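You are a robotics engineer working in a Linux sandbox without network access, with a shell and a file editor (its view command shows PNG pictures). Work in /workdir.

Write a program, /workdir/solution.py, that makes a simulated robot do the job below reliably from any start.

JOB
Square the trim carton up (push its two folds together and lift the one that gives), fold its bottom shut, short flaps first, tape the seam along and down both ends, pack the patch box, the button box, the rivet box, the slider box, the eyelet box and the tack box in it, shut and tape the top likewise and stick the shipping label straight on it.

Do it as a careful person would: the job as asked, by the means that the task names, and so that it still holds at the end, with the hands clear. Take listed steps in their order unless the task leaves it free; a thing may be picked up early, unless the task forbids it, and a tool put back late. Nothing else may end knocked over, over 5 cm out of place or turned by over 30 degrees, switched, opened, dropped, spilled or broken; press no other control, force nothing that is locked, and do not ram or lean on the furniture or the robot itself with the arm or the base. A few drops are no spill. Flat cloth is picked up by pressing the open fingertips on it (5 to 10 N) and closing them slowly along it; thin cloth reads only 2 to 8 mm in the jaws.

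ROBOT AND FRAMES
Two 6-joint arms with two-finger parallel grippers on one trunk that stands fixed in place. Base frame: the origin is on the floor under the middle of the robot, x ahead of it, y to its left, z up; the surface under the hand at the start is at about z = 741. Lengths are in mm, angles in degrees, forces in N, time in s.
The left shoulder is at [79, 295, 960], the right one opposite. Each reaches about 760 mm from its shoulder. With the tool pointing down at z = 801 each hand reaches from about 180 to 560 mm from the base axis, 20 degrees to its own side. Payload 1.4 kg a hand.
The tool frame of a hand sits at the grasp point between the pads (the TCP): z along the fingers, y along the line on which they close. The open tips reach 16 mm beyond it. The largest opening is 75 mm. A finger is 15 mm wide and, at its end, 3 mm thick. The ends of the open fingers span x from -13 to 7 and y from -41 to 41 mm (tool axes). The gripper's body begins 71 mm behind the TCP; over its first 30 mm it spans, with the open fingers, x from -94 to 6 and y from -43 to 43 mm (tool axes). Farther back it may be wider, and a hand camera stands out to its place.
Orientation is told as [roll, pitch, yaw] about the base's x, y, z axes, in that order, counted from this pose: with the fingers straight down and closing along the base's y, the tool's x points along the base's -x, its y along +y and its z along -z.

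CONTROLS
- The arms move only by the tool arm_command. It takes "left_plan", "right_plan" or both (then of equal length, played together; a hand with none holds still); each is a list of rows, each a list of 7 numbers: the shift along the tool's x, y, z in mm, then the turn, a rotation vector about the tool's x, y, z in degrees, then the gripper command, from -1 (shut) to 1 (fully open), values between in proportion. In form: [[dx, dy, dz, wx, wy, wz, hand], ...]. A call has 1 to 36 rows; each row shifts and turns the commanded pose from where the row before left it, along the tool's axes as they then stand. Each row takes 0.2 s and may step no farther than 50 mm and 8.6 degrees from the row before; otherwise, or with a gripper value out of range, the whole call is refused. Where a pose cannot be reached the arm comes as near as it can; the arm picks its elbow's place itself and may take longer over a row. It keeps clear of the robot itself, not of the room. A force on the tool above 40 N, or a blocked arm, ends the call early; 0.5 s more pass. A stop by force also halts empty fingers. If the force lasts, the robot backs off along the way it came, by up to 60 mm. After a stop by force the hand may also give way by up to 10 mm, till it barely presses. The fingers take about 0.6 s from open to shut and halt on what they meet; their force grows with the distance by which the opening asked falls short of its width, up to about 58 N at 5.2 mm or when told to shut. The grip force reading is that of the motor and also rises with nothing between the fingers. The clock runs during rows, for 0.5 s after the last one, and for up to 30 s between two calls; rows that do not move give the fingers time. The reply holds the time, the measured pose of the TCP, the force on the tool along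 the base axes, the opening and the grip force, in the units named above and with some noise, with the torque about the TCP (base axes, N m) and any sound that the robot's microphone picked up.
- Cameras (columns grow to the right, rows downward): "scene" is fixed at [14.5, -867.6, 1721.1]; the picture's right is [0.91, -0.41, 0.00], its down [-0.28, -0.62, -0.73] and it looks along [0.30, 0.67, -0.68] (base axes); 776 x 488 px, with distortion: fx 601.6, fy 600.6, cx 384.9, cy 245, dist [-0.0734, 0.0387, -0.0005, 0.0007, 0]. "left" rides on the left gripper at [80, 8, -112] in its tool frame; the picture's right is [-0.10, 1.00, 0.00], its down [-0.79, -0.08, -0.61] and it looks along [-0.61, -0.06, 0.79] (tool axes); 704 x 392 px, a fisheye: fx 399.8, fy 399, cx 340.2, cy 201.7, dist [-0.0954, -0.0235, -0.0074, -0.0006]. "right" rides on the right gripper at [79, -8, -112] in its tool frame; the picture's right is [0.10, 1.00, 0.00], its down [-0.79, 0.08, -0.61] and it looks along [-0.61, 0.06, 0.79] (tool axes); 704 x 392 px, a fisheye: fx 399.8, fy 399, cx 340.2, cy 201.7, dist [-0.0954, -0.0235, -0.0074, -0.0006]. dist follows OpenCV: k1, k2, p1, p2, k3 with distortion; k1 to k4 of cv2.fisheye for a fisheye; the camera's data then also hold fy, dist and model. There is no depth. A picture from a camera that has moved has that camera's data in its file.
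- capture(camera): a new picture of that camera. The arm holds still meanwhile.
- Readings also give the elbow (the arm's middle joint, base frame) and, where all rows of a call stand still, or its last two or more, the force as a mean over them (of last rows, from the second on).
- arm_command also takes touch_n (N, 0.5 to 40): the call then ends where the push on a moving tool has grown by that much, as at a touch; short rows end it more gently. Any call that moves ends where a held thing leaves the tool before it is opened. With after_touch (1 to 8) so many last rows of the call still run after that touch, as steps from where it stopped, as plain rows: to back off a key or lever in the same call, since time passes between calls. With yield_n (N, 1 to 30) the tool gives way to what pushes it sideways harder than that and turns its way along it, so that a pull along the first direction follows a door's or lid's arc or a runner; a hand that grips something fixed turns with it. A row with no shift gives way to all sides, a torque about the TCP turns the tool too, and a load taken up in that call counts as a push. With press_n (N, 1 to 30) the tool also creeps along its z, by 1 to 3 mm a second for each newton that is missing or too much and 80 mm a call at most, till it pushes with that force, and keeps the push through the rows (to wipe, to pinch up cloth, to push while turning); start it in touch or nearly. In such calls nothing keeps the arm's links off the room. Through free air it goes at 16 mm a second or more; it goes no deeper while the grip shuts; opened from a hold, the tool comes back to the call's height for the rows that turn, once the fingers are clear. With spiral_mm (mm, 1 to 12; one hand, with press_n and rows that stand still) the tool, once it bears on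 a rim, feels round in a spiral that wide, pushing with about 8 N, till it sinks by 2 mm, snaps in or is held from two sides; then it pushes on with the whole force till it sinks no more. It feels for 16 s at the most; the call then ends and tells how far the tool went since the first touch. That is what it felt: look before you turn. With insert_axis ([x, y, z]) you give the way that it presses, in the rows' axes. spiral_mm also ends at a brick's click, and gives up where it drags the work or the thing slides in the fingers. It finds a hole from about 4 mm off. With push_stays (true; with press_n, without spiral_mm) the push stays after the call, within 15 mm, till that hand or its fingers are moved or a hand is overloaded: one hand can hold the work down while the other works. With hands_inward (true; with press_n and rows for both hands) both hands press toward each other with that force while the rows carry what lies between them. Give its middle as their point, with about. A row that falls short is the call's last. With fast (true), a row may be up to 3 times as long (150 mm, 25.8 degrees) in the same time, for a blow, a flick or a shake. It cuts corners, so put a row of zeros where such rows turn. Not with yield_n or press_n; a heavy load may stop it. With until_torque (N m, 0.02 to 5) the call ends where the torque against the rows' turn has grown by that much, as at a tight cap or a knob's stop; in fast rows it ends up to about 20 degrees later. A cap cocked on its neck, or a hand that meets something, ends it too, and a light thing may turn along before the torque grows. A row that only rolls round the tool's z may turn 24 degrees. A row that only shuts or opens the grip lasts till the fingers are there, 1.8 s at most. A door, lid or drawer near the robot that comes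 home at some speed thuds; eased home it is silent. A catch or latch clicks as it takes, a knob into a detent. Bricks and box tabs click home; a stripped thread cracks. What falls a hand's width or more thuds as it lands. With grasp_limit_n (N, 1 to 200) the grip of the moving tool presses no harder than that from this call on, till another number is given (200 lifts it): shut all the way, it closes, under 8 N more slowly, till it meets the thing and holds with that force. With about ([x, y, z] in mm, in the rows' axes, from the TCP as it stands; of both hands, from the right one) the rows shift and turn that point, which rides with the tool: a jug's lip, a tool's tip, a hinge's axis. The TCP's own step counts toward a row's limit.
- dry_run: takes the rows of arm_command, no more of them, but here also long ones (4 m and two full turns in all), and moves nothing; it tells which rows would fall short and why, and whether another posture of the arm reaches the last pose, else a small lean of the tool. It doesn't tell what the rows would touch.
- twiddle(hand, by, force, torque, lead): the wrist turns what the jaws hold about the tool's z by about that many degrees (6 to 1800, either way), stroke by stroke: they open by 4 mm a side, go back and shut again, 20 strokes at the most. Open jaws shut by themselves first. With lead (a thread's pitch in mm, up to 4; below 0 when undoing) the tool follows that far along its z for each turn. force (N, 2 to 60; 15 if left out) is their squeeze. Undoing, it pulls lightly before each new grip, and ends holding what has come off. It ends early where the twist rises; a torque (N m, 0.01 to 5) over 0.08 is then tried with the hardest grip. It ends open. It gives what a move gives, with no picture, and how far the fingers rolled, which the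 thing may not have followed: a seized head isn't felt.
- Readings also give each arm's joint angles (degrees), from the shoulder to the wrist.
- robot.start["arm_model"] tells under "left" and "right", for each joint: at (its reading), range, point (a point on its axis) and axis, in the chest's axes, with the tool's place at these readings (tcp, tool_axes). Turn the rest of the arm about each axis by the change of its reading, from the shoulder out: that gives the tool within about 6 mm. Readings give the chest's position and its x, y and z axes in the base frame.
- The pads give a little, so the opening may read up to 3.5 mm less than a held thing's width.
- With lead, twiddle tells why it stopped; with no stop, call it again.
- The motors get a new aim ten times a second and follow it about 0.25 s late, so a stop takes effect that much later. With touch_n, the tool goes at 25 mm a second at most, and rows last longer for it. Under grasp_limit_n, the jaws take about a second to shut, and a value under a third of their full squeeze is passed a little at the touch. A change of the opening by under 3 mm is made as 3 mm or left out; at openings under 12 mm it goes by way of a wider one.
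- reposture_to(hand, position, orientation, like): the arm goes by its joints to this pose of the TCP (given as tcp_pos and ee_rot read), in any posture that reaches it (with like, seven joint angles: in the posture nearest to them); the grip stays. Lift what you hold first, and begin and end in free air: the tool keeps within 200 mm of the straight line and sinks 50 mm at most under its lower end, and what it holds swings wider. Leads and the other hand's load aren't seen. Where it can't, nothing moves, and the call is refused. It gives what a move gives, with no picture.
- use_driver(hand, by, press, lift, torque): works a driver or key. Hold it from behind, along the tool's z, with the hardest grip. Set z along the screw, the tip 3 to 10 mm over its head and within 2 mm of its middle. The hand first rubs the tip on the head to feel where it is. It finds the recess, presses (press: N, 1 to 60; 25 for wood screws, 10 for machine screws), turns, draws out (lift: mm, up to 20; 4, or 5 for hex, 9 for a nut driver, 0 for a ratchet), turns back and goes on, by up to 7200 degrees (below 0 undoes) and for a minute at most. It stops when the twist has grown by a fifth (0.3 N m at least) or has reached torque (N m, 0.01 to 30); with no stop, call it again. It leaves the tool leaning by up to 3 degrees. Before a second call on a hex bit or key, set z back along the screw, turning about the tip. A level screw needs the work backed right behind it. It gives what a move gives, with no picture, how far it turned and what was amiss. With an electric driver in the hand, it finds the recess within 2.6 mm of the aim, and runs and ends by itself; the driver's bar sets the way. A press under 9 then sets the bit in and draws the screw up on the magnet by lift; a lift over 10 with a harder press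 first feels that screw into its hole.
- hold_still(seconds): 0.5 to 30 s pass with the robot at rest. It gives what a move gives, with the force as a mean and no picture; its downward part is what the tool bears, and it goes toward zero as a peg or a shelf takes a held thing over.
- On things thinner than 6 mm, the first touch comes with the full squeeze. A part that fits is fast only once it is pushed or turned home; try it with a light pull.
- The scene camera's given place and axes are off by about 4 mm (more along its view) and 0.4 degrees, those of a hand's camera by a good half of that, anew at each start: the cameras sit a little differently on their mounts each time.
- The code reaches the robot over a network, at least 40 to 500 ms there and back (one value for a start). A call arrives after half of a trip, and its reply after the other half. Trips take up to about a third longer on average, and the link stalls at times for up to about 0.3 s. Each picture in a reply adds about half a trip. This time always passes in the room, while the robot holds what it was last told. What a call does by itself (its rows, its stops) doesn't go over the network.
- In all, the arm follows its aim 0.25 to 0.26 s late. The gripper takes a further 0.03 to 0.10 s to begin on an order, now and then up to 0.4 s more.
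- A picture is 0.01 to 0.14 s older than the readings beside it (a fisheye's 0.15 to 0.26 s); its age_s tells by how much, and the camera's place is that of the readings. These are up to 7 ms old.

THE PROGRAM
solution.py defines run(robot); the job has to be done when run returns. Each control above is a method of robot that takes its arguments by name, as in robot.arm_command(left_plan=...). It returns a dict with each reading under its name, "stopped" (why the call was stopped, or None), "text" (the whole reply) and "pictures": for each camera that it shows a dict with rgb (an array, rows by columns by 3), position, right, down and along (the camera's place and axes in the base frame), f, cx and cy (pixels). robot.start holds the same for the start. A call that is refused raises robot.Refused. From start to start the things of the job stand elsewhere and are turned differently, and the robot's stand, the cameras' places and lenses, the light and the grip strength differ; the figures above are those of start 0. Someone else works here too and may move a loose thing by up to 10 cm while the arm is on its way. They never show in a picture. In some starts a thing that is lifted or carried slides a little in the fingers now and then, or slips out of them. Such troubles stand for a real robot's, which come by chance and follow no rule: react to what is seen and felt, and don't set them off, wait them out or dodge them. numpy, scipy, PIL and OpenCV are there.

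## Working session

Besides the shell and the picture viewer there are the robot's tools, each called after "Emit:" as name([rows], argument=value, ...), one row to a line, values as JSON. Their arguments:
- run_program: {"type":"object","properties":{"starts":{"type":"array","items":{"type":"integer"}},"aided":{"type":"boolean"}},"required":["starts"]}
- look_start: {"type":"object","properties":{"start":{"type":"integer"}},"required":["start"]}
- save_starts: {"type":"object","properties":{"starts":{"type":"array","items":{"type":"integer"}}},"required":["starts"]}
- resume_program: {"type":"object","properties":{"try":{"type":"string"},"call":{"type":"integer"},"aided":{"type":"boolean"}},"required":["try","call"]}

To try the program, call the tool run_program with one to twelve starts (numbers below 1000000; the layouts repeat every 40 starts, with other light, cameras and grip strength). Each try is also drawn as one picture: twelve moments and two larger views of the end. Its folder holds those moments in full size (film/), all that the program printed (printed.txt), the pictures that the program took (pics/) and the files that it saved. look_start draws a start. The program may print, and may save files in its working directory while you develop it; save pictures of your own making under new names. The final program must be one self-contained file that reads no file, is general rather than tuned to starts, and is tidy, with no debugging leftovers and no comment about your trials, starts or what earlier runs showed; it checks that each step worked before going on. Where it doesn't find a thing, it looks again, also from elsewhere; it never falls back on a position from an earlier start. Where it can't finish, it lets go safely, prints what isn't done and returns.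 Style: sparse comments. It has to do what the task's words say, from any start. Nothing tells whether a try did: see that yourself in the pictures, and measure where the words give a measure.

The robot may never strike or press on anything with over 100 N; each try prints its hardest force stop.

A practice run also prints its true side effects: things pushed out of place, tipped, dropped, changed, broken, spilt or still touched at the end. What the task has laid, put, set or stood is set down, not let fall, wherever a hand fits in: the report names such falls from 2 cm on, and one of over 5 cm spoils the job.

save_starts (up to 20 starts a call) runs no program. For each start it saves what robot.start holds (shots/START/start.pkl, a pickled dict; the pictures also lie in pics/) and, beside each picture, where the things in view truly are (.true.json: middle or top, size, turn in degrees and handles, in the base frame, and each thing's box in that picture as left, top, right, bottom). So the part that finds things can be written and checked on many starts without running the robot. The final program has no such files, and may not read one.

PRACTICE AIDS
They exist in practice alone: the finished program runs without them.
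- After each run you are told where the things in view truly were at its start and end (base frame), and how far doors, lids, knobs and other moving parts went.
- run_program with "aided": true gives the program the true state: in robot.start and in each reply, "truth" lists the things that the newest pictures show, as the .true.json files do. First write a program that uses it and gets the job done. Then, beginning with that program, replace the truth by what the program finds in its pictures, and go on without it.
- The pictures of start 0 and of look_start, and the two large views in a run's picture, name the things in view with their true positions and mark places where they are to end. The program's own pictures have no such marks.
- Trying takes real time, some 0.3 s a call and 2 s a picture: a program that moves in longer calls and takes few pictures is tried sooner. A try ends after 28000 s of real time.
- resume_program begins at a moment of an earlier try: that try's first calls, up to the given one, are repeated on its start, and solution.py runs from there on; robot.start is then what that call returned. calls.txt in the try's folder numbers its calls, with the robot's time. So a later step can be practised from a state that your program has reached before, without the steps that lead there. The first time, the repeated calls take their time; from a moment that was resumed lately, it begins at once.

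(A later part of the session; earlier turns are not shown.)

Emit:
run_program(starts=[20,21,22,26,29,41,43,45,55,56], aided=true)

```text
start 20: the program ran to its end; ended at 1306 s after 678 calls; force stops 1, the hardest at 40 N; side effects: none; picture: runs/094_start20/film.png
truly, at the start (base frame, mm): trim carton middle [484.0, 25.0, 743.0], turned -105.0 degrees; patch box middle [600.0, 406.0, 758.0], turned -180.0 degrees; trim carton inside top [441.0, 37.0, 829.0], turned -105.0 degrees; button box middle [335.0, 288.0, 757.0], turned 57.0 degrees; rivet box middle [458.0, 455.0, 755.0], turned 175.0 degrees; slider box middle [722.0, 297.0, 755.0], turned -174.0 degrees; eyelet box middle [452.0, 304.0, 754.0], turned 16.0 degrees; tack box middle [591.0, 280.0, 754.0], turned 67.0 degrees; shipping label middle [609.0, -307.0, 815.0], turned -81.0 degrees; trim carton back bottom flap middle [349.0, -114.0, 753.0], turned to 0.0 degrees (shut 90.0, open 0.0); trim carton right bottom flap middle [343.0, -149.0, 746.0], turned to -0.0 degrees (shut 90.0, open 0.0); trim carton front bottom flap middle [394.0, 50.0, 743.0], turned to 0.0 degrees (shut 90.0, open 0.0); trim carton left bottom flap middle [407.0, 83.0, 750.0], turned to 0.0 degrees (shut 90.0, open 0.0); trim carton back wall middle [439.0, -139.0, 753.0], turned to 178.0 degrees (shut 90.0, open 0.0); trim carton right wall middle [430.0, -173.0, 746.0], turned to 2.0 degrees (shut 90.0, open 0.0); trim carton left wall middle [494.0, 59.0, 750.0], turned to 2.0 degrees (shut 90.0, open 0.0)
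truly, at the end (base frame, mm): trim carton middle [474.0, 13.0, 793.0], turned -105.0 degrees; patch box middle [423.0, 27.0, 763.0], turned 75.0 degrees; button box middle [362.0, 40.0, 762.0], turned -105.0 degrees; rivet box middle [422.0, 25.0, 796.0], turned 75.0 degrees; slider box middle [744.0, 252.0, 755.0], turned -133.0 degrees; eyelet box middle [452.0, 304.0, 754.0], turned 16.0 degrees; tack box middle [591.0, 280.0, 754.0], turned 67.0 degrees; shipping label middle [609.0, -307.0, 815.0], turned -81.0 degrees; trim carton right top flap middle [357.0, -85.0, 883.0], turned to -0.9 degrees (shut 90.0, open 0.0); trim carton back top flap middle [304.0, 53.0, 887.0], turned to -0.8 degrees (shut 90.0, open 0.0); trim carton right wall middle [357.0, -84.0, 793.0], turned to 87.7 degrees (shut 90.0, open 0.0); trim carton front top flap middle [473.0, 13.0, 887.0], turned to 0.3 degrees (shut 90.0, open 0.0); trim carton back wall middle [305.0, 53.0, 793.0], turned to 92.3 degrees (shut 90.0, open 0.0); trim carton right bottom flap middle [367.0, -42.0, 748.0], turned to 91.6 degrees (shut 90.0, open 0.0); trim carton left top flap middle [421.0, 151.0, 883.0], turned to 0.0 degrees (shut 90.0, open 0.0); trim carton back bottom flap middle [346.0, 41.0, 743.0], turned to 90.3 degrees (shut 90.0, open 0.0)
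truly, parts that move: trim carton back bottom flap turns from 90 (shut) to 0 (open) degrees: 0 at the start, 0 to 90.5 on the way, 90.3 at the end; trim carton right bottom flap turns from 90 (shut) to 0 (open) degrees: -0 at the start, -0 to 159.5 on the way, 91.6 at the end; trim carton front bottom flap turns from 90 (shut) to 0 (open) degrees: 0 at the start, -1.5 to 90.5 on the way, 90.3 at the end; trim carton left bottom flap turns from 90 (shut) to 0 (open) degrees: 0 at the start, 0 to 167.8 on the way, 94 at the end; trim carton back wall turns from 90 (shut) to 0 (open) degrees: 178 at the start, 45 to 178 on the way, 92.3 at the end; trim carton right wall turns from 90 (shut) to 0 (open) degrees: 2 at the start, 2 to 135 on the way, 87.7 at the end; trim carton left wall turns from 90 (shut) to 0 (open) degrees: 2 at the start, 2 to 135 on the way, 87.7 at the end; trim carton back top flap turns from 90 (shut) to 0 (open) degrees: 0 at the start, -1.5 to 1.5 on the way, -0.8 at the end

start 21: the program ran to its end; ended at 2078 s after 1160 calls; force stops 0; side effects: none; picture: runs/094_start21/film.png
truly, at the start (base frame, mm): trim carton middle [407.0, -54.0, 743.0], turned -78.0 degrees; patch box middle [707.0, 342.0, 758.0], turned 56.0 degrees; trim carton inside top [363.0, -63.0, 829.0], turned -78.0 degrees; button box middle [399.0, 181.0, 757.0], turned -58.0 degrees; rivet box middle [512.0, 215.0, 755.0], turned -110.0 degrees; slider box middle [602.0, 207.0, 755.0], turned -64.0 degrees; eyelet box middle [695.0, -37.0, 754.0], turned 0.0 degrees; tack box middle [362.0, 320.0, 754.0], turned 60.0 degrees; shipping label middle [588.0, -416.0, 815.0], turned -83.0 degrees; trim carton back bottom flap middle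 [350.0, -239.0, 753.0], turned to 0.0 degrees (shut 90.0, open 0.0); trim carton back wall middle [442.0, -220.0, 753.0], turned to 178.0 degrees (shut 90.0, open 0.0); red tape gun middle [579.0, -584.0, 769.0], turned -6.0 degrees; trim carton back top flap middle [534.0, -201.0, 753.0], turned to 0.0 degrees (shut 90.0, open 0.0); label feeder middle [649.0, -409.0, 777.0], turned -83.0 degrees
truly, at the end (base frame, mm): trim carton middle [473.0, 10.0, 793.0], turned -105.0 degrees; patch box middle [421.0, 20.0, 766.0], turned -107.0 degrees; trim carton inside top [389.0, 33.0, 749.0], turned -105.0 degrees; button box middle [438.0, 480.0, 772.0], turned -148.0 degrees; rivet box middle [472.0, 340.0, 755.0], turned 104.0 degrees; slider box middle [333.0, 479.0, 755.0], turned -15.0 degrees; eyelet box middle [524.0, 441.0, 767.0], turned 38.0 degrees; tack box middle [362.0, 320.0, 754.0], turned 60.0 degrees; shipping label middle [588.0, -416.0, 815.0], turned -83.0 degrees; trim carton left top flap middle [421.0, 147.0, 883.0], turned to 0.4 degrees (shut 90.0, open 0.0); trim carton left wall middle [421.0, 147.0, 793.0], turned to 87.7 degrees (shut 90.0, open 0.0); red tape gun middle [375.0, -460.0, 769.0], turned 43.0 degrees; trim carton left bottom flap middle [411.0, 105.0, 748.0], turned to 91.3 degrees (shut 90.0, open 0.0); barb box middle [558.0, 835.0, 753.0], turned -94.0 degrees; folded small jeans middle [403.0, 878.0, 779.0], turned -179.0 degrees; folded small jeans middle [409.0, 869.0, 753.0], turned 179.0 degrees
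truly, parts that move: trim carton back bottom flap turns from 90 (shut) to 0 (open) degrees: 0 at the start, 0 to 90.5 on the way, 90.3 at the end; trim carton back wall turns from 90 (shut) to 0 (open) degrees: 178 at the start, 45 to 178 on the way, 92.3 at the end; trim carton back top flap turns from 90 (shut) to 0 (open) degrees: 0 at the start, -0.9 to 2.1 on the way, -0.4 at the end; trim carton left bottom flap turns from 90 (shut) to 0 (open) degrees: 0 at the start, 0 to 160 on the way, 91.3 at the end; trim carton front bottom flap turns from 90 (shut) to 0 (open) degrees: 0 at the start, -0.8 to 90.4 on the way, 90.2 at the end; trim carton left wall turns from 90 (shut) to 0 (open) degrees: 2 at the start, 2 to 135 on the way, 87.7 at the end; trim carton left top flap turns from 90 (shut) to 0 (open) degrees: 0 at the start, 0 to 0.4 on the way, 0.4 at the end; trim carton front top flap turns from 90 (shut) to 0 (open) degrees: 0 at the start, -0.1 to 3.2 on the way, 0.5 at the end

start 22: the program ran to its end; ended at 3662 s after 2441 calls; force stops 0; side effects: none; picture: runs/094_start22/film.png
truly, at the start (base frame, mm): trim carton middle [351.0, 40.0, 743.0], turned -108.0 degrees; patch box middle [509.0, 376.0, 758.0], turned -151.0 degrees; trim carton inside top [309.0, 54.0, 829.0], turned -108.0 degrees; button box middle [219.0, 426.0, 757.0], turned -101.0 degrees; rivet box middle [273.0, 282.0, 755.0], turned -153.0 degrees; slider box middle [375.0, 470.0, 755.0], turned 63.0 degrees; eyelet box middle [475.0, 259.0, 754.0], turned -130.0 degrees; tack box middle [391.0, 335.0, 754.0], turned -129.0 degrees; shipping label middle [442.0, -306.0, 815.0], turned -90.0 degrees; trim carton back bottom flap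 middle [210.0, -93.0, 753.0], turned to 0.0 degrees (shut 90.0, open 0.0); trim carton front bottom flap middle [262.0, 69.0, 743.0], turned to 0.0 degrees (shut 90.0, open 0.0); trim carton back wall middle [299.0, -122.0, 753.0], turned to 178.0 degrees (shut 90.0, open 0.0); trim carton left bottom flap middle [276.0, 101.0, 750.0], turned to 0.0 degrees (shut 90.0, open 0.0); trim carton left wall middle [362.0, 74.0, 750.0], turned to 2.0 degrees (shut 90.0, open 0.0); trim carton right bottom flap middle [203.0, -128.0, 746.0], turned to -0.0 degrees (shut 90.0, open 0.0); trim carton right wall middle [288.0, -155.0, 746.0], turned to 2.0 degrees (shut 90.0, open 0.0)
truly, at the end (base frame, mm): trim carton middle [304.0, -13.0, 743.0], turned -101.0 degrees; patch box middle [509.0, 376.0, 758.0], turned -151.0 degrees; trim carton inside top [260.0, -4.0, 829.0], turned -101.0 degrees; button box middle [219.0, 426.0, 757.0], turned -101.0 degrees; rivet box middle [315.0, 564.0, 755.0], turned -76.0 degrees; slider box middle [375.0, 470.0, 755.0], turned 63.0 degrees; eyelet box middle [471.0, 499.0, 754.0], turned 105.0 degrees; tack box middle [391.0, 335.0, 754.0], turned -129.0 degrees; shipping label middle [442.0, -306.0, 815.0], turned -90.0 degrees; trim carton back wall middle [272.0, -180.0, 753.0], turned to 178.0 degrees (shut 90.0, open 0.0); trim carton right wall middle [266.0, -214.0, 746.0], turned to 2.0 degrees (shut 90.0, open 0.0); trim carton back top flap middle [364.0, -197.0, 753.0], turned to 0.1 degrees (shut 90.0, open 0.0); trim carton back bottom flap middle [180.0, -162.0, 753.0], turned to 0.1 degrees (shut 90.0, open 0.0); trim carton right top flap middle [354.0, -231.0, 746.0], turned to -0.0 degrees (shut 90.0, open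 0.0); trim carton left bottom flap middle [222.0, 39.0, 750.0], turned to 0.1 degrees (shut 90.0, open 0.0); trim carton right bottom flap middle [177.0, -197.0, 746.0], turned to -0.0 degrees (shut 90.0, open 0.0)
truly, parts that move: trim carton back bottom flap turns from 90 (shut) to 0 (open) degrees: 0 at the start, 0 to 0.1 on the way, 0.1 at the end; trim carton front bottom flap turns from 90 (shut) to 0 (open) degrees: 0 at the start, 0 to 0 on the way, 0 at the end; trim carton back wall turns from 90 (shut) to 0 (open) degrees: 178 at the start, 178 to 178 on the way, 178 at the end; trim carton left bottom flap turns from 90 (shut) to 0 (open) degrees: 0 at the start, 0 to 0.1 on the way, 0.1 at the end; trim carton left wall turns from 90 (shut) to 0 (open) degrees: 2 at the start, 2 to 2 on the way, 2 at the end; trim carton right bottom flap turns from 90 (shut) to 0 (open) degrees: -0 at the start, -0.1 to -0 on the way, -0 at the end; trim carton right wall turns from 90 (shut) to 0 (open) degrees: 2 at the start, 2 to 2 on the way, 2 at the end; trim carton back top flap turns from 90 (shut) to 0 (open) degrees: 0 at the start, 0 to 0.1 on the way, 0.1 at the end

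start 26: the program ran to its end; ended at 1597 s after 721 calls; force stops 0; side effects: none; picture: runs/094_start26/film.png
truly, at the start (base frame, mm): trim carton middle [329.0, -57.0, 743.0], turned -92.0 degrees; patch box middle [499.0, 194.0, 758.0], turned -75.0 degrees; trim carton inside top [284.0, -55.0, 829.0], turned -92.0 degrees; button box middle [372.0, 200.0, 757.0], turned -105.0 degrees; rivet box middle [266.0, 307.0, 755.0], turned -115.0 degrees; slider box middle [270.0, 142.0, 756.0], turned -19.0 degrees; eyelet box middle [442.0, 280.0, 754.0], turned 96.0 degrees; tack box middle [556.0, -178.0, 755.0], turned -2.0 degrees; shipping label middle [568.0, -332.0, 815.0], turned -114.0 degrees; trim carton left wall middle [330.0, -22.0, 750.0], turned to 2.0 degrees (shut 90.0, open 0.0); trim carton back wall middle [322.0, -227.0, 753.0], turned to 178.0 degrees (shut 90.0, open 0.0); trim carton left bottom flap middle [240.0, -19.0, 750.0], turned to 0.0 degrees (shut 90.0, open 0.0); trim carton back bottom flap middle [228.0, -223.0, 753.0], turned to 0.0 degrees (shut 90.0, open 0.0); trim carton front bottom flap middle [235.0, -54.0, 743.0], turned to 0.0 degrees (shut 90.0, open 0.0); trim carton right wall middle [321.0, -262.0, 746.0], turned to 2.0 degrees (shut 90.0, open 0.0); trim carton left top flap middle [420.0, -26.0, 750.0], turned to 0.0 degrees (shut 90.0, open 0.0)
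truly, at the end (base frame, mm): trim carton middle [506.0, -18.0, 793.0], turned -105.0 degrees; shipping label middle [378.0, 18.0, 846.0], turned -12.0 degrees; trim carton right top flap middle [400.0, -74.0, 835.0], turned to 97.0 degrees (shut 90.0, open 0.0); trim carton back top flap middle [379.0, 10.0, 844.0], turned to 90.3 degrees (shut 90.0, open 0.0); trim carton left top flap middle [444.0, 77.0, 836.0], turned to 96.0 degrees (shut 90.0, open 0.0); trim carton right wall middle [390.0, -116.0, 793.0], turned to 87.7 degrees (shut 90.0, open 0.0); trim carton back wall middle [337.0, 21.0, 793.0], turned to 92.3 degrees (shut 90.0, open 0.0); trim carton left wall middle [453.0, 119.0, 793.0], turned to 87.7 degrees (shut 90.0, open 0.0); trim carton front top flap middle [465.0, -7.0, 844.0], turned to 90.3 degrees (shut 90.0, open 0.0); trim carton left bottom flap middle [444.0, 77.0, 747.0], turned to 90.7 degrees (shut 90.0, open 0.0)
truly, parts that move: trim carton left wall turns from 90 (shut) to 0 (open) degrees: 2 at the start, 2 to 135 on the way, 87.7 at the end; trim carton back wall turns from 90 (shut) to 0 (open) degrees: 178 at the start, 45 to 178 on the way, 92.3 at the end; trim carton left bottom flap turns from 90 (shut) to 0 (open) degrees: 0 at the start, 0 to 160.3 on the way, 90.7 at the end; trim carton back bottom flap turns from 90 (shut) to 0 (open) degrees: 0 at the start, -2.7 to 90.5 on the way, 90 at the end; trim carton front bottom flap turns from 90 (shut) to 0 (open) degrees: 0 at the start, -0.8 to 90.4 on the way, 90 at the end; trim carton right wall turns from 90 (shut) to 0 (open) degrees: 2 at the start, 2 to 135 on the way, 87.7 at the end; trim carton left top flap turns from 90 (shut) to 0 (open) degrees: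 0 at the start, 0 to 162.1 on the way, 96 at the end; trim carton front top flap turns from 90 (shut) to 0 (open) degrees: 0 at the start, -0.1 to 90.4 on the way, 90.3 at the end

start 29: the program ran to its end; ended at 1885 s after 841 calls; force stops 0; side effects: none; picture: runs/094_start29/film.png
truly, at the start (base frame, mm): trim carton middle [404.0, -153.0, 743.0], turned -57.0 degrees; patch box middle [639.0, 219.0, 758.0], turned 32.0 degrees; trim carton inside top [366.0, -177.0, 829.0], turned -57.0 degrees; button box middle [277.0, 50.0, 758.0], turned 147.0 degrees; rivet box middle [398.0, 147.0, 755.0], turned -39.0 degrees; slider box middle [400.0, 60.0, 755.0], turned -149.0 degrees; eyelet box middle [616.0, 110.0, 754.0], turned 171.0 degrees; tack box middle [440.0, 312.0, 754.0], turned 123.0 degrees; shipping label middle [643.0, -555.0, 815.0], turned -51.0 degrees; trim carton left bottom flap middle [309.0, -172.0, 750.0], turned to 0.0 degrees (shut 90.0, open 0.0); trim carton front bottom flap middle [325.0, -204.0, 743.0], turned to 0.0 degrees (shut 90.0, open 0.0); trim carton left wall middle [385.0, -124.0, 750.0], turned to 2.0 degrees (shut 90.0, open 0.0); trim carton left top flap middle [460.0, -75.0, 750.0], turned to 0.0 degrees (shut 90.0, open 0.0); trim carton front top flap middle [483.0, -102.0, 743.0], turned to 0.0 degrees (shut 90.0, open 0.0); trim carton back bottom flap middle [417.0, -347.0, 753.0], turned to 0.0 degrees (shut 90.0, open 0.0); trim carton back wall middle [496.0, -296.0, 753.0], turned to 178.0 degrees (shut 90.0, open 0.0)
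truly, at the end (base frame, mm): trim carton middle [506.0, -19.0, 793.0], turned -106.0 degrees; shipping label middle [372.0, 8.0, 846.0], turned -14.0 degrees; trim carton right top flap middle [399.0, -74.0, 835.0], turned to 96.5 degrees (shut 90.0, open 0.0); trim carton back top flap middle [379.0, 11.0, 844.0], turned to 90.3 degrees (shut 90.0, open 0.0); trim carton left top flap middle [445.0, 77.0, 835.0], turned to 96.3 degrees (shut 90.0, open 0.0); trim carton right wall middle [389.0, -115.0, 793.0], turned to 87.8 degrees (shut 90.0, open 0.0); trim carton back wall middle [338.0, 23.0, 793.0], turned to 92.2 degrees (shut 90.0, open 0.0); trim carton left wall middle [455.0, 119.0, 793.0], turned to 87.8 degrees (shut 90.0, open 0.0); trim carton front top flap middle [465.0, -7.0, 844.0], turned to 90.3 degrees (shut 90.0, open 0.0); trim carton front bottom flap middle [465.0, -7.0, 743.0], turned to 90.0 degrees (shut 90.0, open 0.0)
truly, parts that move: trim carton left bottom flap turns from 90 (shut) to 0 (open) degrees: 0 at the start, 0 to 164.3 on the way, 93.2 at the end; trim carton front bottom flap turns from 90 (shut) to 0 (open) degrees: 0 at the start, -0.7 to 90.5 on the way, 90 at the end; trim carton left wall turns from 90 (shut) to 0 (open) degrees: 2 at the start, 2 to 135 on the way, 87.8 at the end; trim carton left top flap turns from 90 (shut) to 0 (open) degrees: 0 at the start, 0 to 163.4 on the way, 96.3 at the end; trim carton front top flap turns from 90 (shut) to 0 (open) degrees: 0 at the start, 0 to 90.4 on the way, 90.3 at the end; trim carton back bottom flap turns from 90 (shut) to 0 (open) degrees: 0 at the start, 0 to 90.4 on the way, 90 at the end; trim carton back wall turns from 90 (shut) to 0 (open) degrees: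 178 at the start, 45 to 178 on the way, 92.2 at the end; trim carton back top flap turns from 90 (shut) to 0 (open) degrees: 0 at the start, -1.6 to 90.5 on the way, 90.3 at the end

start 41: the program ran to its end; ended at 1275 s after 677 calls; force stops 0; side effects: none; picture: runs/094_start41/film.png
truly, at the start (base frame, mm): trim carton middle [342.0, -19.0, 743.0], turned -97.0 degrees; patch box middle [456.0, 438.0, 758.0], turned -52.0 degrees; trim carton inside top [298.0, -14.0, 829.0], turned -97.0 degrees; button box middle [512.0, 243.0, 757.0], turned -115.0 degrees; rivet box middle [247.0, 388.0, 755.0], turned -45.0 degrees; slider box middle [533.0, 341.0, 755.0], turned -175.0 degrees; eyelet box middle [378.0, 281.0, 754.0], turned -123.0 degrees; tack box middle [584.0, -9.0, 754.0], turned 135.0 degrees; shipping label middle [567.0, -272.0, 815.0], turned -91.0 degrees; trim carton left wall middle [347.0, 16.0, 750.0], turned to 2.0 degrees (shut 90.0, open 0.0); trim carton back wall middle [322.0, -188.0, 753.0], turned to 178.0 degrees (shut 90.0, open 0.0); trim carton front bottom flap middle [249.0, -8.0, 743.0], turned to 0.0 degrees (shut 90.0, open 0.0); trim carton left bottom flap middle [257.0, 26.0, 750.0], turned to 0.0 degrees (shut 90.0, open 0.0); trim carton back bottom flap middle [229.0, -177.0, 753.0], turned to 0.0 degrees (shut 90.0, open 0.0); trim carton front top flap middle [436.0, -30.0, 743.0], turned to 0.0 degrees (shut 90.0, open 0.0); trim carton left top flap middle [436.0, 5.0, 750.0], turned to 0.0 degrees (shut 90.0, open 0.0)
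truly, at the end (base frame, mm): trim carton middle [504.0, -17.0, 793.0], turned -104.0 degrees; shipping label middle [373.0, 15.0, 846.0], turned -12.0 degrees; trim carton right top flap middle [398.0, -75.0, 836.0], turned to 95.6 degrees (shut 90.0, open 0.0); trim carton back top flap middle [376.0, 9.0, 844.0], turned to 90.3 degrees (shut 90.0, open 0.0); trim carton left top flap middle [440.0, 77.0, 838.0], turned to 92.9 degrees (shut 90.0, open 0.0); trim carton right wall middle [389.0, -117.0, 793.0], turned to 87.7 degrees (shut 90.0, open 0.0); trim carton back wall middle [334.0, 20.0, 793.0], turned to 92.3 degrees (shut 90.0, open 0.0); trim carton front top flap middle [462.0, -6.0, 844.0], turned to 90.2 degrees (shut 90.0, open 0.0); trim carton left wall middle [449.0, 120.0, 793.0], turned to 87.7 degrees (shut 90.0, open 0.0)
truly, parts that move: trim carton left wall turns from 90 (shut) to 0 (open) degrees: 2 at the start, 2 to 135 on the way, 87.7 at the end; trim carton back wall turns from 90 (shut) to 0 (open) degrees: 178 at the start, 45 to 178 on the way, 92.3 at the end; trim carton front bottom flap turns from 90 (shut) to 0 (open) degrees: 0 at the start, -1 to 90.5 on the way, 90 at the end; trim carton left bottom flap turns from 90 (shut) to 0 (open) degrees: 0 at the start, 0 to 164.6 on the way, 91.1 at the end; trim carton back bottom flap turns from 90 (shut) to 0 (open) degrees: 0 at the start, -0.5 to 90.5 on the way, 90 at the end; trim carton front top flap turns from 90 (shut) to 0 (open) degrees: 0 at the start, 0 to 90.4 on the way, 90.2 at the end; trim carton left top flap turns from 90 (shut) to 0 (open) degrees: 0 at the start, 0 to 161.2 on the way, 92.9 at the end; trim carton back top flap turns from 90 (shut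) to 0 (open) degrees: 0 at the start, -0.8 to 90.4 on the way, 90.3 at the end

start 43: the program ran to its end; ended at 1640 s after 718 calls; force stops 0; side effects: none; picture: runs/094_start43/film.png
truly, at the start (base frame, mm): trim carton middle [462.0, -82.0, 743.0], turned -87.0 degrees; patch box middle [710.0, 221.0, 758.0], turned -60.0 degrees; trim carton inside top [417.0, -84.0, 829.0], turned -87.0 degrees; button box middle [416.0, 364.0, 757.0], turned 39.0 degrees; rivet box middle [369.0, 121.0, 755.0], turned -10.0 degrees; slider box middle [369.0, 206.0, 755.0], turned -163.0 degrees; eyelet box middle [551.0, 203.0, 754.0], turned 8.0 degrees; tack box middle [584.0, 285.0, 754.0], turned -96.0 degrees; shipping label middle [643.0, -463.0, 815.0], turned -63.0 degrees; trim carton left bottom flap middle [370.0, -52.0, 750.0], turned to 0.0 degrees (shut 90.0, open 0.0); trim carton front bottom flap middle [368.0, -87.0, 743.0], turned to 0.0 degrees (shut 90.0, open 0.0); trim carton left wall middle [460.0, -47.0, 750.0], turned to 2.0 degrees (shut 90.0, open 0.0); trim carton back bottom flap middle [377.0, -257.0, 753.0], turned to 0.0 degrees (shut 90.0, open 0.0); trim carton right bottom flap middle [383.0, -291.0, 746.0], turned to -0.0 degrees (shut 90.0, open 0.0); trim carton back wall middle [471.0, -252.0, 753.0], turned to 178.0 degrees (shut 90.0, open 0.0); trim carton left top flap middle [550.0, -42.0, 750.0], turned to 0.0 degrees (shut 90.0, open 0.0)
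truly, at the end (base frame, mm): trim carton middle [507.0, -15.0, 793.0], turned -105.0 degrees; shipping label middle [379.0, 19.0, 847.0], turned -13.0 degrees; trim carton right top flap middle [400.0, -72.0, 835.0], turned to 96.4 degrees (shut 90.0, open 0.0); trim carton back top flap middle [379.0, 12.0, 844.0], turned to 90.3 degrees (shut 90.0, open 0.0); trim carton left top flap middle [443.0, 80.0, 836.0], turned to 95.6 degrees (shut 90.0, open 0.0); trim carton right wall middle [391.0, -114.0, 793.0], turned to 87.7 degrees (shut 90.0, open 0.0); trim carton back wall middle [337.0, 23.0, 793.0], turned to 92.3 degrees (shut 90.0, open 0.0); trim carton left wall middle [453.0, 122.0, 793.0], turned to 87.7 degrees (shut 90.0, open 0.0); trim carton front top flap middle [465.0, -4.0, 844.0], turned to 90.3 degrees (shut 90.0, open 0.0); trim carton front bottom flap middle [465.0, -4.0, 743.0], turned to 90.0 degrees (shut 90.0, open 0.0)
truly, parts that move: trim carton left bottom flap turns from 90 (shut) to 0 (open) degrees: 0 at the start, 0 to 160.4 on the way, 91.2 at the end; trim carton front bottom flap turns from 90 (shut) to 0 (open) degrees: 0 at the start, -0.7 to 90.4 on the way, 90 at the end; trim carton left wall turns from 90 (shut) to 0 (open) degrees: 2 at the start, 2 to 135 on the way, 87.7 at the end; trim carton back bottom flap turns from 90 (shut) to 0 (open) degrees: 0 at the start, -1.8 to 90.5 on the way, 90 at the end; trim carton right bottom flap turns from 90 (shut) to 0 (open) degrees: -0 at the start, -0 to 161.6 on the way, 94.2 at the end; trim carton back wall turns from 90 (shut) to 0 (open) degrees: 178 at the start, 45 to 178 on the way, 92.3 at the end; trim carton left top flap turns from 90 (shut) to 0 (open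) degrees: 0 at the start, 0 to 162.1 on the way, 95.6 at the end; trim carton front top flap turns from 90 (shut) to 0 (open) degrees: 0 at the start, 0 to 90.4 on the way, 90.3 at the end

start 45: the program ran to its end; ended at 1303 s after 663 calls; force stops 0; side effects: none; picture: runs/094_start45/film.png
truly, at the start (base frame, mm): trim carton middle [466.0, 71.0, 743.0], turned -88.0 degrees; patch box middle [614.0, 432.0, 758.0], turned -42.0 degrees; trim carton inside top [421.0, 69.0, 829.0], turned -88.0 degrees; button box middle [502.0, 502.0, 757.0], turned -113.0 degrees; rivet box middle [321.0, 325.0, 755.0], turned 88.0 degrees; slider box middle [412.0, 406.0, 755.0], turned 147.0 degrees; eyelet box middle [521.0, 358.0, 754.0], turned -137.0 degrees; tack box middle [708.0, 171.0, 754.0], turned 140.0 degrees; shipping label middle [582.0, -309.0, 815.0], turned -83.0 degrees; trim carton back bottom flap middle [378.0, -102.0, 753.0], turned to 0.0 degrees (shut 90.0, open 0.0); trim carton front bottom flap middle [372.0, 68.0, 743.0], turned to 0.0 degrees (shut 90.0, open 0.0); trim carton left bottom flap middle [375.0, 103.0, 750.0], turned to 0.0 degrees (shut 90.0, open 0.0); trim carton back wall middle [472.0, -99.0, 753.0], turned to 178.0 degrees (shut 90.0, open 0.0); trim carton left wall middle [465.0, 106.0, 750.0], turned to 2.0 degrees (shut 90.0, open 0.0); trim carton back top flap middle [565.0, -96.0, 753.0], turned to 0.0 degrees (shut 90.0, open 0.0); trim carton front top flap middle [560.0, 74.0, 743.0], turned to 0.0 degrees (shut 90.0, open 0.0)
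truly, at the end (base frame, mm): trim carton middle [506.0, -15.0, 793.0], turned -103.0 degrees; shipping label middle [373.0, 10.0, 846.0], turned -12.0 degrees; trim carton right top flap middle [402.0, -76.0, 836.0], turned to 95.1 degrees (shut 90.0, open 0.0); trim carton back top flap middle [377.0, 7.0, 844.0], turned to 90.3 degrees (shut 90.0, open 0.0); trim carton left top flap middle [439.0, 77.0, 838.0], turned to 93.4 degrees (shut 90.0, open 0.0); trim carton right wall middle [394.0, -119.0, 793.0], turned to 87.7 degrees (shut 90.0, open 0.0); trim carton back wall middle [335.0, 16.0, 793.0], turned to 92.3 degrees (shut 90.0, open 0.0); trim carton front top flap middle [463.0, -6.0, 844.0], turned to 90.2 degrees (shut 90.0, open 0.0); trim carton left wall middle [446.0, 119.0, 793.0], turned to 87.7 degrees (shut 90.0, open 0.0)
truly, parts that move: trim carton back bottom flap turns from 90 (shut) to 0 (open) degrees: 0 at the start, 0 to 90.4 on the way, 90 at the end; trim carton front bottom flap turns from 90 (shut) to 0 (open) degrees: 0 at the start, -1.5 to 90.4 on the way, 90 at the end; trim carton left bottom flap turns from 90 (shut) to 0 (open) degrees: 0 at the start, 0 to 164.8 on the way, 91.5 at the end; trim carton back wall turns from 90 (shut) to 0 (open) degrees: 178 at the start, 45 to 178 on the way, 92.3 at the end; trim carton left wall turns from 90 (shut) to 0 (open) degrees: 2 at the start, 2 to 135 on the way, 87.7 at the end; trim carton back top flap turns from 90 (shut) to 0 (open) degrees: 0 at the start, -1.1 to 90.4 on the way, 90.3 at the end; trim carton front top flap turns from 90 (shut) to 0 (open) degrees: 0 at the start, -0.1 to 90.4 on the way, 90.2 at the end; trim carton left top flap turns from 90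 (shut) to 0 (open) degrees: 0 at the start, 0 to 160.7 on the way, 93.4 at the end

start 55: the program ran to its end; ended at 1500 s after 719 calls; force stops 0; side effects: none; picture: runs/094_start55/film.png
truly, at the start (base frame, mm): trim carton middle [383.0, -143.0, 743.0], turned -97.0 degrees; patch box middle [408.0, 67.0, 758.0], turned 130.0 degrees; trim carton inside top [338.0, -138.0, 829.0], turned -97.0 degrees; button box middle [364.0, 294.0, 757.0], turned -103.0 degrees; rivet box middle [553.0, 278.0, 755.0], turned 169.0 degrees; slider box middle [357.0, 181.0, 755.0], turned -97.0 degrees; eyelet box middle [567.0, 108.0, 754.0], turned 56.0 degrees; tack box middle [284.0, 94.0, 754.0], turned 168.0 degrees; shipping label middle [540.0, -513.0, 815.0], turned -80.0 degrees; trim carton left wall middle [387.0, -108.0, 750.0], turned to 2.0 degrees (shut 90.0, open 0.0); trim carton front bottom flap middle [289.0, -132.0, 743.0], turned to 0.0 degrees (shut 90.0, open 0.0); trim carton left bottom flap middle [297.0, -98.0, 750.0], turned to 0.0 degrees (shut 90.0, open 0.0); trim carton back wall middle [363.0, -312.0, 753.0], turned to 178.0 degrees (shut 90.0, open 0.0); trim carton back bottom flap middle [270.0, -301.0, 753.0], turned to 0.0 degrees (shut 90.0, open 0.0); trim carton front top flap middle [476.0, -154.0, 743.0], turned to 0.0 degrees (shut 90.0, open 0.0); trim carton left top flap middle [476.0, -118.0, 750.0], turned to 0.0 degrees (shut 90.0, open 0.0)
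truly, at the end (base frame, mm): trim carton middle [503.0, -20.0, 793.0], turned -106.0 degrees; shipping label middle [375.0, 13.0, 846.0], turned -15.0 degrees; trim carton right top flap middle [396.0, -74.0, 835.0], turned to 96.7 degrees (shut 90.0, open 0.0); trim carton back top flap middle [376.0, 10.0, 844.0], turned to 90.3 degrees (shut 90.0, open 0.0); trim carton right wall middle [385.0, -116.0, 793.0], turned to 87.8 degrees (shut 90.0, open 0.0); trim carton left top flap middle [442.0, 77.0, 836.0], turned to 95.9 degrees (shut 90.0, open 0.0); trim carton back wall middle [335.0, 22.0, 793.0], turned to 92.2 degrees (shut 90.0, open 0.0); trim carton front top flap middle [462.0, -8.0, 844.0], turned to 90.3 degrees (shut 90.0, open 0.0); trim carton left wall middle [452.0, 118.0, 793.0], turned to 87.8 degrees (shut 90.0, open 0.0); trim carton front bottom flap middle [462.0, -8.0, 743.0], turned to 90.0 degrees (shut 90.0, open 0.0)
truly, parts that move: trim carton left wall turns from 90 (shut) to 0 (open) degrees: 2 at the start, 2 to 135 on the way, 87.8 at the end; trim carton front bottom flap turns from 90 (shut) to 0 (open) degrees: 0 at the start, -0.9 to 90.4 on the way, 90 at the end; trim carton left bottom flap turns from 90 (shut) to 0 (open) degrees: 0 at the start, 0 to 162.8 on the way, 91 at the end; trim carton back wall turns from 90 (shut) to 0 (open) degrees: 178 at the start, 45 to 178 on the way, 92.2 at the end; trim carton back bottom flap turns from 90 (shut) to 0 (open) degrees: 0 at the start, -1.5 to 90.5 on the way, 90 at the end; trim carton front top flap turns from 90 (shut) to 0 (open) degrees: 0 at the start, 0 to 90.4 on the way, 90.3 at the end; trim carton left top flap turns from 90 (shut) to 0 (open) degrees: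 0 at the start, 0 to 163.2 on the way, 95.9 at the end; trim carton back top flap turns from 90 (shut) to 0 (open) degrees: 0 at the start, -1.6 to 90.5 on the way, 90.3 at the end

start 56: the program ran to its end; ended at 1620 s after 770 calls; force stops 0; side effects: none; picture: runs/094_start56/film.png
truly, at the start (base frame, mm): trim carton middle [473.0, -79.0, 743.0], turned -96.0 degrees; patch box middle [466.0, 305.0, 758.0], turned 75.0 degrees; trim carton inside top [429.0, -74.0, 829.0], turned -96.0 degrees; button box middle [418.0, 174.0, 757.0], turned 18.0 degrees; rivet box middle [643.0, 286.0, 755.0], turned 24.0 degrees; slider box middle [363.0, 290.0, 755.0], turned 139.0 degrees; eyelet box middle [525.0, 117.0, 754.0], turned -33.0 degrees; tack box middle [300.0, 173.0, 754.0], turned -152.0 degrees; shipping label middle [483.0, -465.0, 815.0], turned -88.0 degrees; trim carton front bottom flap middle [380.0, -69.0, 743.0], turned to 0.0 degrees (shut 90.0, open 0.0); trim carton left bottom flap middle [387.0, -34.0, 750.0], turned to 0.0 degrees (shut 90.0, open 0.0); trim carton back bottom flap middle [362.0, -238.0, 753.0], turned to 0.0 degrees (shut 90.0, open 0.0); trim carton right bottom flap middle [362.0, -273.0, 746.0], turned to -0.0 degrees (shut 90.0, open 0.0); trim carton left wall middle [477.0, -44.0, 750.0], turned to 2.0 degrees (shut 90.0, open 0.0); trim carton back wall middle [455.0, -248.0, 753.0], turned to 178.0 degrees (shut 90.0, open 0.0); trim carton right wall middle [451.0, -283.0, 746.0], turned to 2.0 degrees (shut 90.0, open 0.0)
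truly, at the end (base frame, mm): trim carton middle [504.0, -17.0, 793.0], turned -104.0 degrees; shipping label middle [376.0, 12.0, 846.0], turned -14.0 degrees; trim carton right top flap middle [399.0, -76.0, 836.0], turned to 95.8 degrees (shut 90.0, open 0.0); trim carton back top flap middle [376.0, 7.0, 844.0], turned to 90.3 degrees (shut 90.0, open 0.0); trim carton right wall middle [390.0, -118.0, 793.0], turned to 87.7 degrees (shut 90.0, open 0.0); trim carton left top flap middle [439.0, 77.0, 835.0], turned to 96.4 degrees (shut 90.0, open 0.0); trim carton front top flap middle [462.0, -7.0, 844.0], turned to 90.3 degrees (shut 90.0, open 0.0); trim carton back wall middle [334.0, 18.0, 793.0], turned to 92.3 degrees (shut 90.0, open 0.0); trim carton left wall middle [448.0, 119.0, 793.0], turned to 87.7 degrees (shut 90.0, open 0.0); trim carton front bottom flap middle [462.0, -7.0, 743.0], turned to 90.0 degrees (shut 90.0, open 0.0)
truly, parts that move: trim carton front bottom flap turns from 90 (shut) to 0 (open) degrees: 0 at the start, -1.6 to 90.4 on the way, 90 at the end; trim carton left bottom flap turns from 90 (shut) to 0 (open) degrees: 0 at the start, 0 to 163.8 on the way, 92.5 at the end; trim carton back bottom flap turns from 90 (shut) to 0 (open) degrees: 0 at the start, -2.2 to 90.5 on the way, 90 at the end; trim carton right bottom flap turns from 90 (shut) to 0 (open) degrees: -0 at the start, -0 to 161.3 on the way, 94.4 at the end; trim carton left wall turns from 90 (shut) to 0 (open) degrees: 2 at the start, 2 to 135 on the way, 87.7 at the end; trim carton back wall turns from 90 (shut) to 0 (open) degrees: 178 at the start, 45 to 178 on the way, 92.3 at the end; trim carton right wall turns from 90 (shut) to 0 (open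) degrees: 2 at the start, 2 to 135 on the way, 87.7 at the end; trim carton left top flap turns from 90 (shut) to 0 (open) degrees: 0 at the start, 0 to 164 on the way, 96.4 at the end
```

```bash
cd /workdir && cat > sm.sh <<'E'
#!/bin/bash
# sm.sh run [starts]: trouble lines
for d in runs/$1_start${2:-*}; do echo "-- ${d#runs/}: $(grep '^== ' $d/log.txt | tail -1 | cut -c1-60)"; grep -E "STOP|FAILED|SHORT|KEY|TROUBLE|CRASH|nudge (left|right)" $d/log.txt | grep -v "heard snap$" | grep -v "heard rip, snap$" | sed 's/; the commanded pose.*//; s/(the readings are.*//; s/:[0-9]*>/>/g' | cut -c1-${W:-150} | head -${N:-12}; done
E
N=16 ./sm.sh 094
```

```text
-- 094_start20: == 11 pack the rivet box: call 459, t=903 (real 37)
  STOP #149 stopped in row 3 (right hand): the held thing left the tool
#265 TROUBLE the tape does not hold along the seam and down both ends tape:1903 sup 5,26,29,29
#465 TROUBLE the slider box lies otherwise than planned for pack>free>shift_one>pick>grasp:1959
#470 nudge left (array([-1. ,  0.1,  0. ]), 45, 30) from [725.9 295.1] to [681.2 300.2] room 28
#480 nudge left (array([-1. ,  0.1,  0. ]), 45, 30) from [721.1 299.3] to [676.3 303.9] room 27
#489 nudge left (array([-1. ,  0.2,  0. ]), 45, 30) from [727.8 281.1] to [683.4 288.1] room 26
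#498 nudge left (array([-1. ,  0.2,  0. ]), 45, 30) from [735.7 273.7] to [691.4 281.6] room 19
#506 nudge left (array([-1. ,  0.2,  0. ]), 45, 30) from [733.2 263.1] to [689.2 272.5] room 20
  STOP #511 stopped in row 13 (left hand): the force on the tool passed its limit at 40 N 
#511 TROUBLE an arm was stopped pack>free>nudge>go>play:389
#546 TROUBLE the slider box is not to be seen recover>look_for_box>look_for:1438
#579 TROUBLE the slider box is not to be seen recover>look_for_box>look_for:1438
#612 TROUBLE the slider box is not to be seen recover>look_for_box>look_for:1438
#645 TROUBLE the slider box is not to be seen recover>look_for_box>look_for:1438
#678 TROUBLE the slider box is not to be seen recover>look_for_box>look_for:1438
FAILED #678 pack the slider box: the slider box is not to be seen
-- 094_start21: == 9 pack the patch box: call 525, t=1012 (real 102)
#88 nudge left (array([-1. , -0.1,  0. ]), 55, 60) from [689.4 -33.7] to [644.7 -38.8] room 18
#98 nudge right (array([-1. , -0.2,  0. ]), 55, 120) from [714.4 -25.2] to [640.5 -37.8] room 20
#101 nudge right (array([-1. , -0.1,  0. ]), 55, 90) from [708.6 -38.3] to [634.3 -48.9] room 19
#110 nudge left (array([-0.6,  0.8,  0. ]), 55, 240) from [670.4 -49.5] to [645.6 -12. ] room 30
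#120 TROUBLE the eyelet box is not where it was make_room>clear_work_area>free>nudge>leave_box>see_box:1935
#140 nudge left (array([-0.9,  0.4,  0. ]), 55, 30) from [686. -53.] to [645.3 -33.8] room 26
#142 nudge right (array([-1. , -0.1,  0. ]), 45, 120) from [697.1 -56.5] to [652.3 -61. ] room 22
#152 nudge right (array([-1. , -0.1,  0. ]), 45, 120) from [696.6 -60.2] to [651.8 -64.4] room 22
#161 nudge right (array([-1. , -0.1,  0. ]), 45, 120) from [698.  -60.8] to [653.2 -65.1] room 21
#172 TROUBLE the eyelet box is not where it was make_room>clear_work_area>free>shift_one>pick>grasp>see_box:1935
  STOP #535 stopped in row 6 (left hand): the held thing left the tool
#535 TROUBLE a held thing slipped out of the fingers pack>put_in>travel>play:387
#557 TROUBLE the button box lies otherwise than planned for pack>free>shift_one>pick>grasp:1959
#680 TROUBLE the button box cannot be reached pack:2136
#798 TROUBLE the button box cannot be reached pack:2136
#918 TROUBLE the button box cannot be reached pack:2136
-- 094_start22: == 1 make room for the carton: call 113, t=207 (real 177)
#443 TROUBLE the carton does not stay square square_up:1622
#776 TROUBLE the carton does not stay square square_up:1622
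#1109 TROUBLE the carton does not stay square square_up:1622
#1442 TROUBLE the carton does not stay square square_up:1622
#1775 TROUBLE the carton does not stay square square_up:1622
#2108 TROUBLE the carton does not stay square square_up:1622
#2441 TROUBLE the carton does not stay square square_up:1622
FAILED #2441 square the carton up: the carton does not stay square
-- 094_start26: == 20 press the label down: call 715, t=1581 (real 59)
  STOP #99 stopped in row 8 (right hand): the held thing left the tool
#99 TROUBLE a held thing slipped out of the fingers make_room>clear_work_area>shift_one>travel>play:387
  KEY #614 heard rip, snap, rip
-- 094_start29: == 20 press the label down: call 835, t=1869 (real 73)
#52 TROUBLE the rivet box is not where it was make_room>clear_work_area>shift_one>pick>grasp>see_box:1935
  KEY #306 heard snap, rip
#328 TROUBLE the tape does not hold along the seam and down both ends tape:1903 sup 1,37,35,36
#787 TROUBLE a pose is out of reach lay_label>take_label>reach:415
-- 094_start41: == 20 press the label down: call 671, t=1264 (real 61)
-- 094_start43: == 20 press the label down: call 712, t=1625 (real 61)
#329 nudge left (array([-0.9,  0.4,  0. ]), 30, 90) from [701.3 223.3] to [659.2 239.3] room 22
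#437 TROUBLE the eyelet box is not where it was pack>pick>grasp>see_box:1935
-- 094_start45: == 20 press the label down: call 657, t=1291 (real 67)
-- 094_start55: == 20 press the label down: call 713, t=1488 (real 66)
#67 TROUBLE the patch box is not where it was make_room>clear_work_area>shift_one>pick>grasp>see_box:1935
  KEY #611 heard rip, snap, rip
-- 094_start56: == 20 press the label down: call 764, t=1607 (real 60)
  KEY #581 heard snap, rip
  KEY #597 heard snap, rip
#619 TROUBLE the tape does not hold along the seam and down both ends tape:1903 sup 0,1,1,17
  KEY #665 heard snap, rip, snap, rip, snap, rip, snap, rip
```

```bash
cd /workdir && wc -l src/*.py && ls && cat sm.sh lg.sh
```

```text
   199 src/a_math.py
   325 src/b_arms.py
   108 src/b_shapes.py
    69 src/c_calib.py
   461 src/d_see.py
   196 src/e_grips.py
   396 src/f_job.py
   150 src/g_tape.py
   264 src/h_boxes.py
    82 src/i_label.py
    41 src/z_run.py
  2291 total
allmock.sh
base.py
bot0.py
c1.py
c2.py
c3.py
c4.py
c5.py
c6.py
c7.py
c8.py
c9.py
crop.py
dev.py
dev2.py
devlib.py
final.py
geo.py
h1.py
h2.py
k10.py
k11.py
k12.py
k13.py
k14.py
k15.py
k16.py
k17.py
k18.py
k19.py
k20.py
k21.py
k22.py
k23.py
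k24.py
k25.py
k26.py
k27.py
k28.py
k29.py
k9.py
last.sh
lastpic.sh
lg.sh
mk.py
mont.py
old
pics
r1.py
report.sh
runs
shots
sm.sh
solution.py
src
start0
stubs.py
t1.py
t2.py
t3.py
tmp
vw.py
#!/bin/bash
# sm.sh run [starts]: trouble lines
for d in runs/$1_start${2:-*}; do echo "-- ${d#runs/}: $(grep '^== ' $d/log.txt | tail -1 | cut -c1-60)"; grep -E "STOP|FAILED|SHORT|KEY|TROUBLE|CRASH|nudge (left|right)" $d/log.txt | grep -v "heard snap$" | grep -v "heard rip, snap$" | sed 's/; the commanded pose.*//; s/(the readings are.*//; s/:[0-9]*>/>/g' | cut -c1-${W:-150} | head -${N:-12}; done
#!/bin/bash
# lg.sh run start from-regex [to-regex]
sed -n "/$3/,/${4:-zzzz}/p" /workdir/runs/$1_start$2/log.txt | sed 's/ fl 0,0,0,0|0,0,0,0//' | cut -c1-${W:-150}
```

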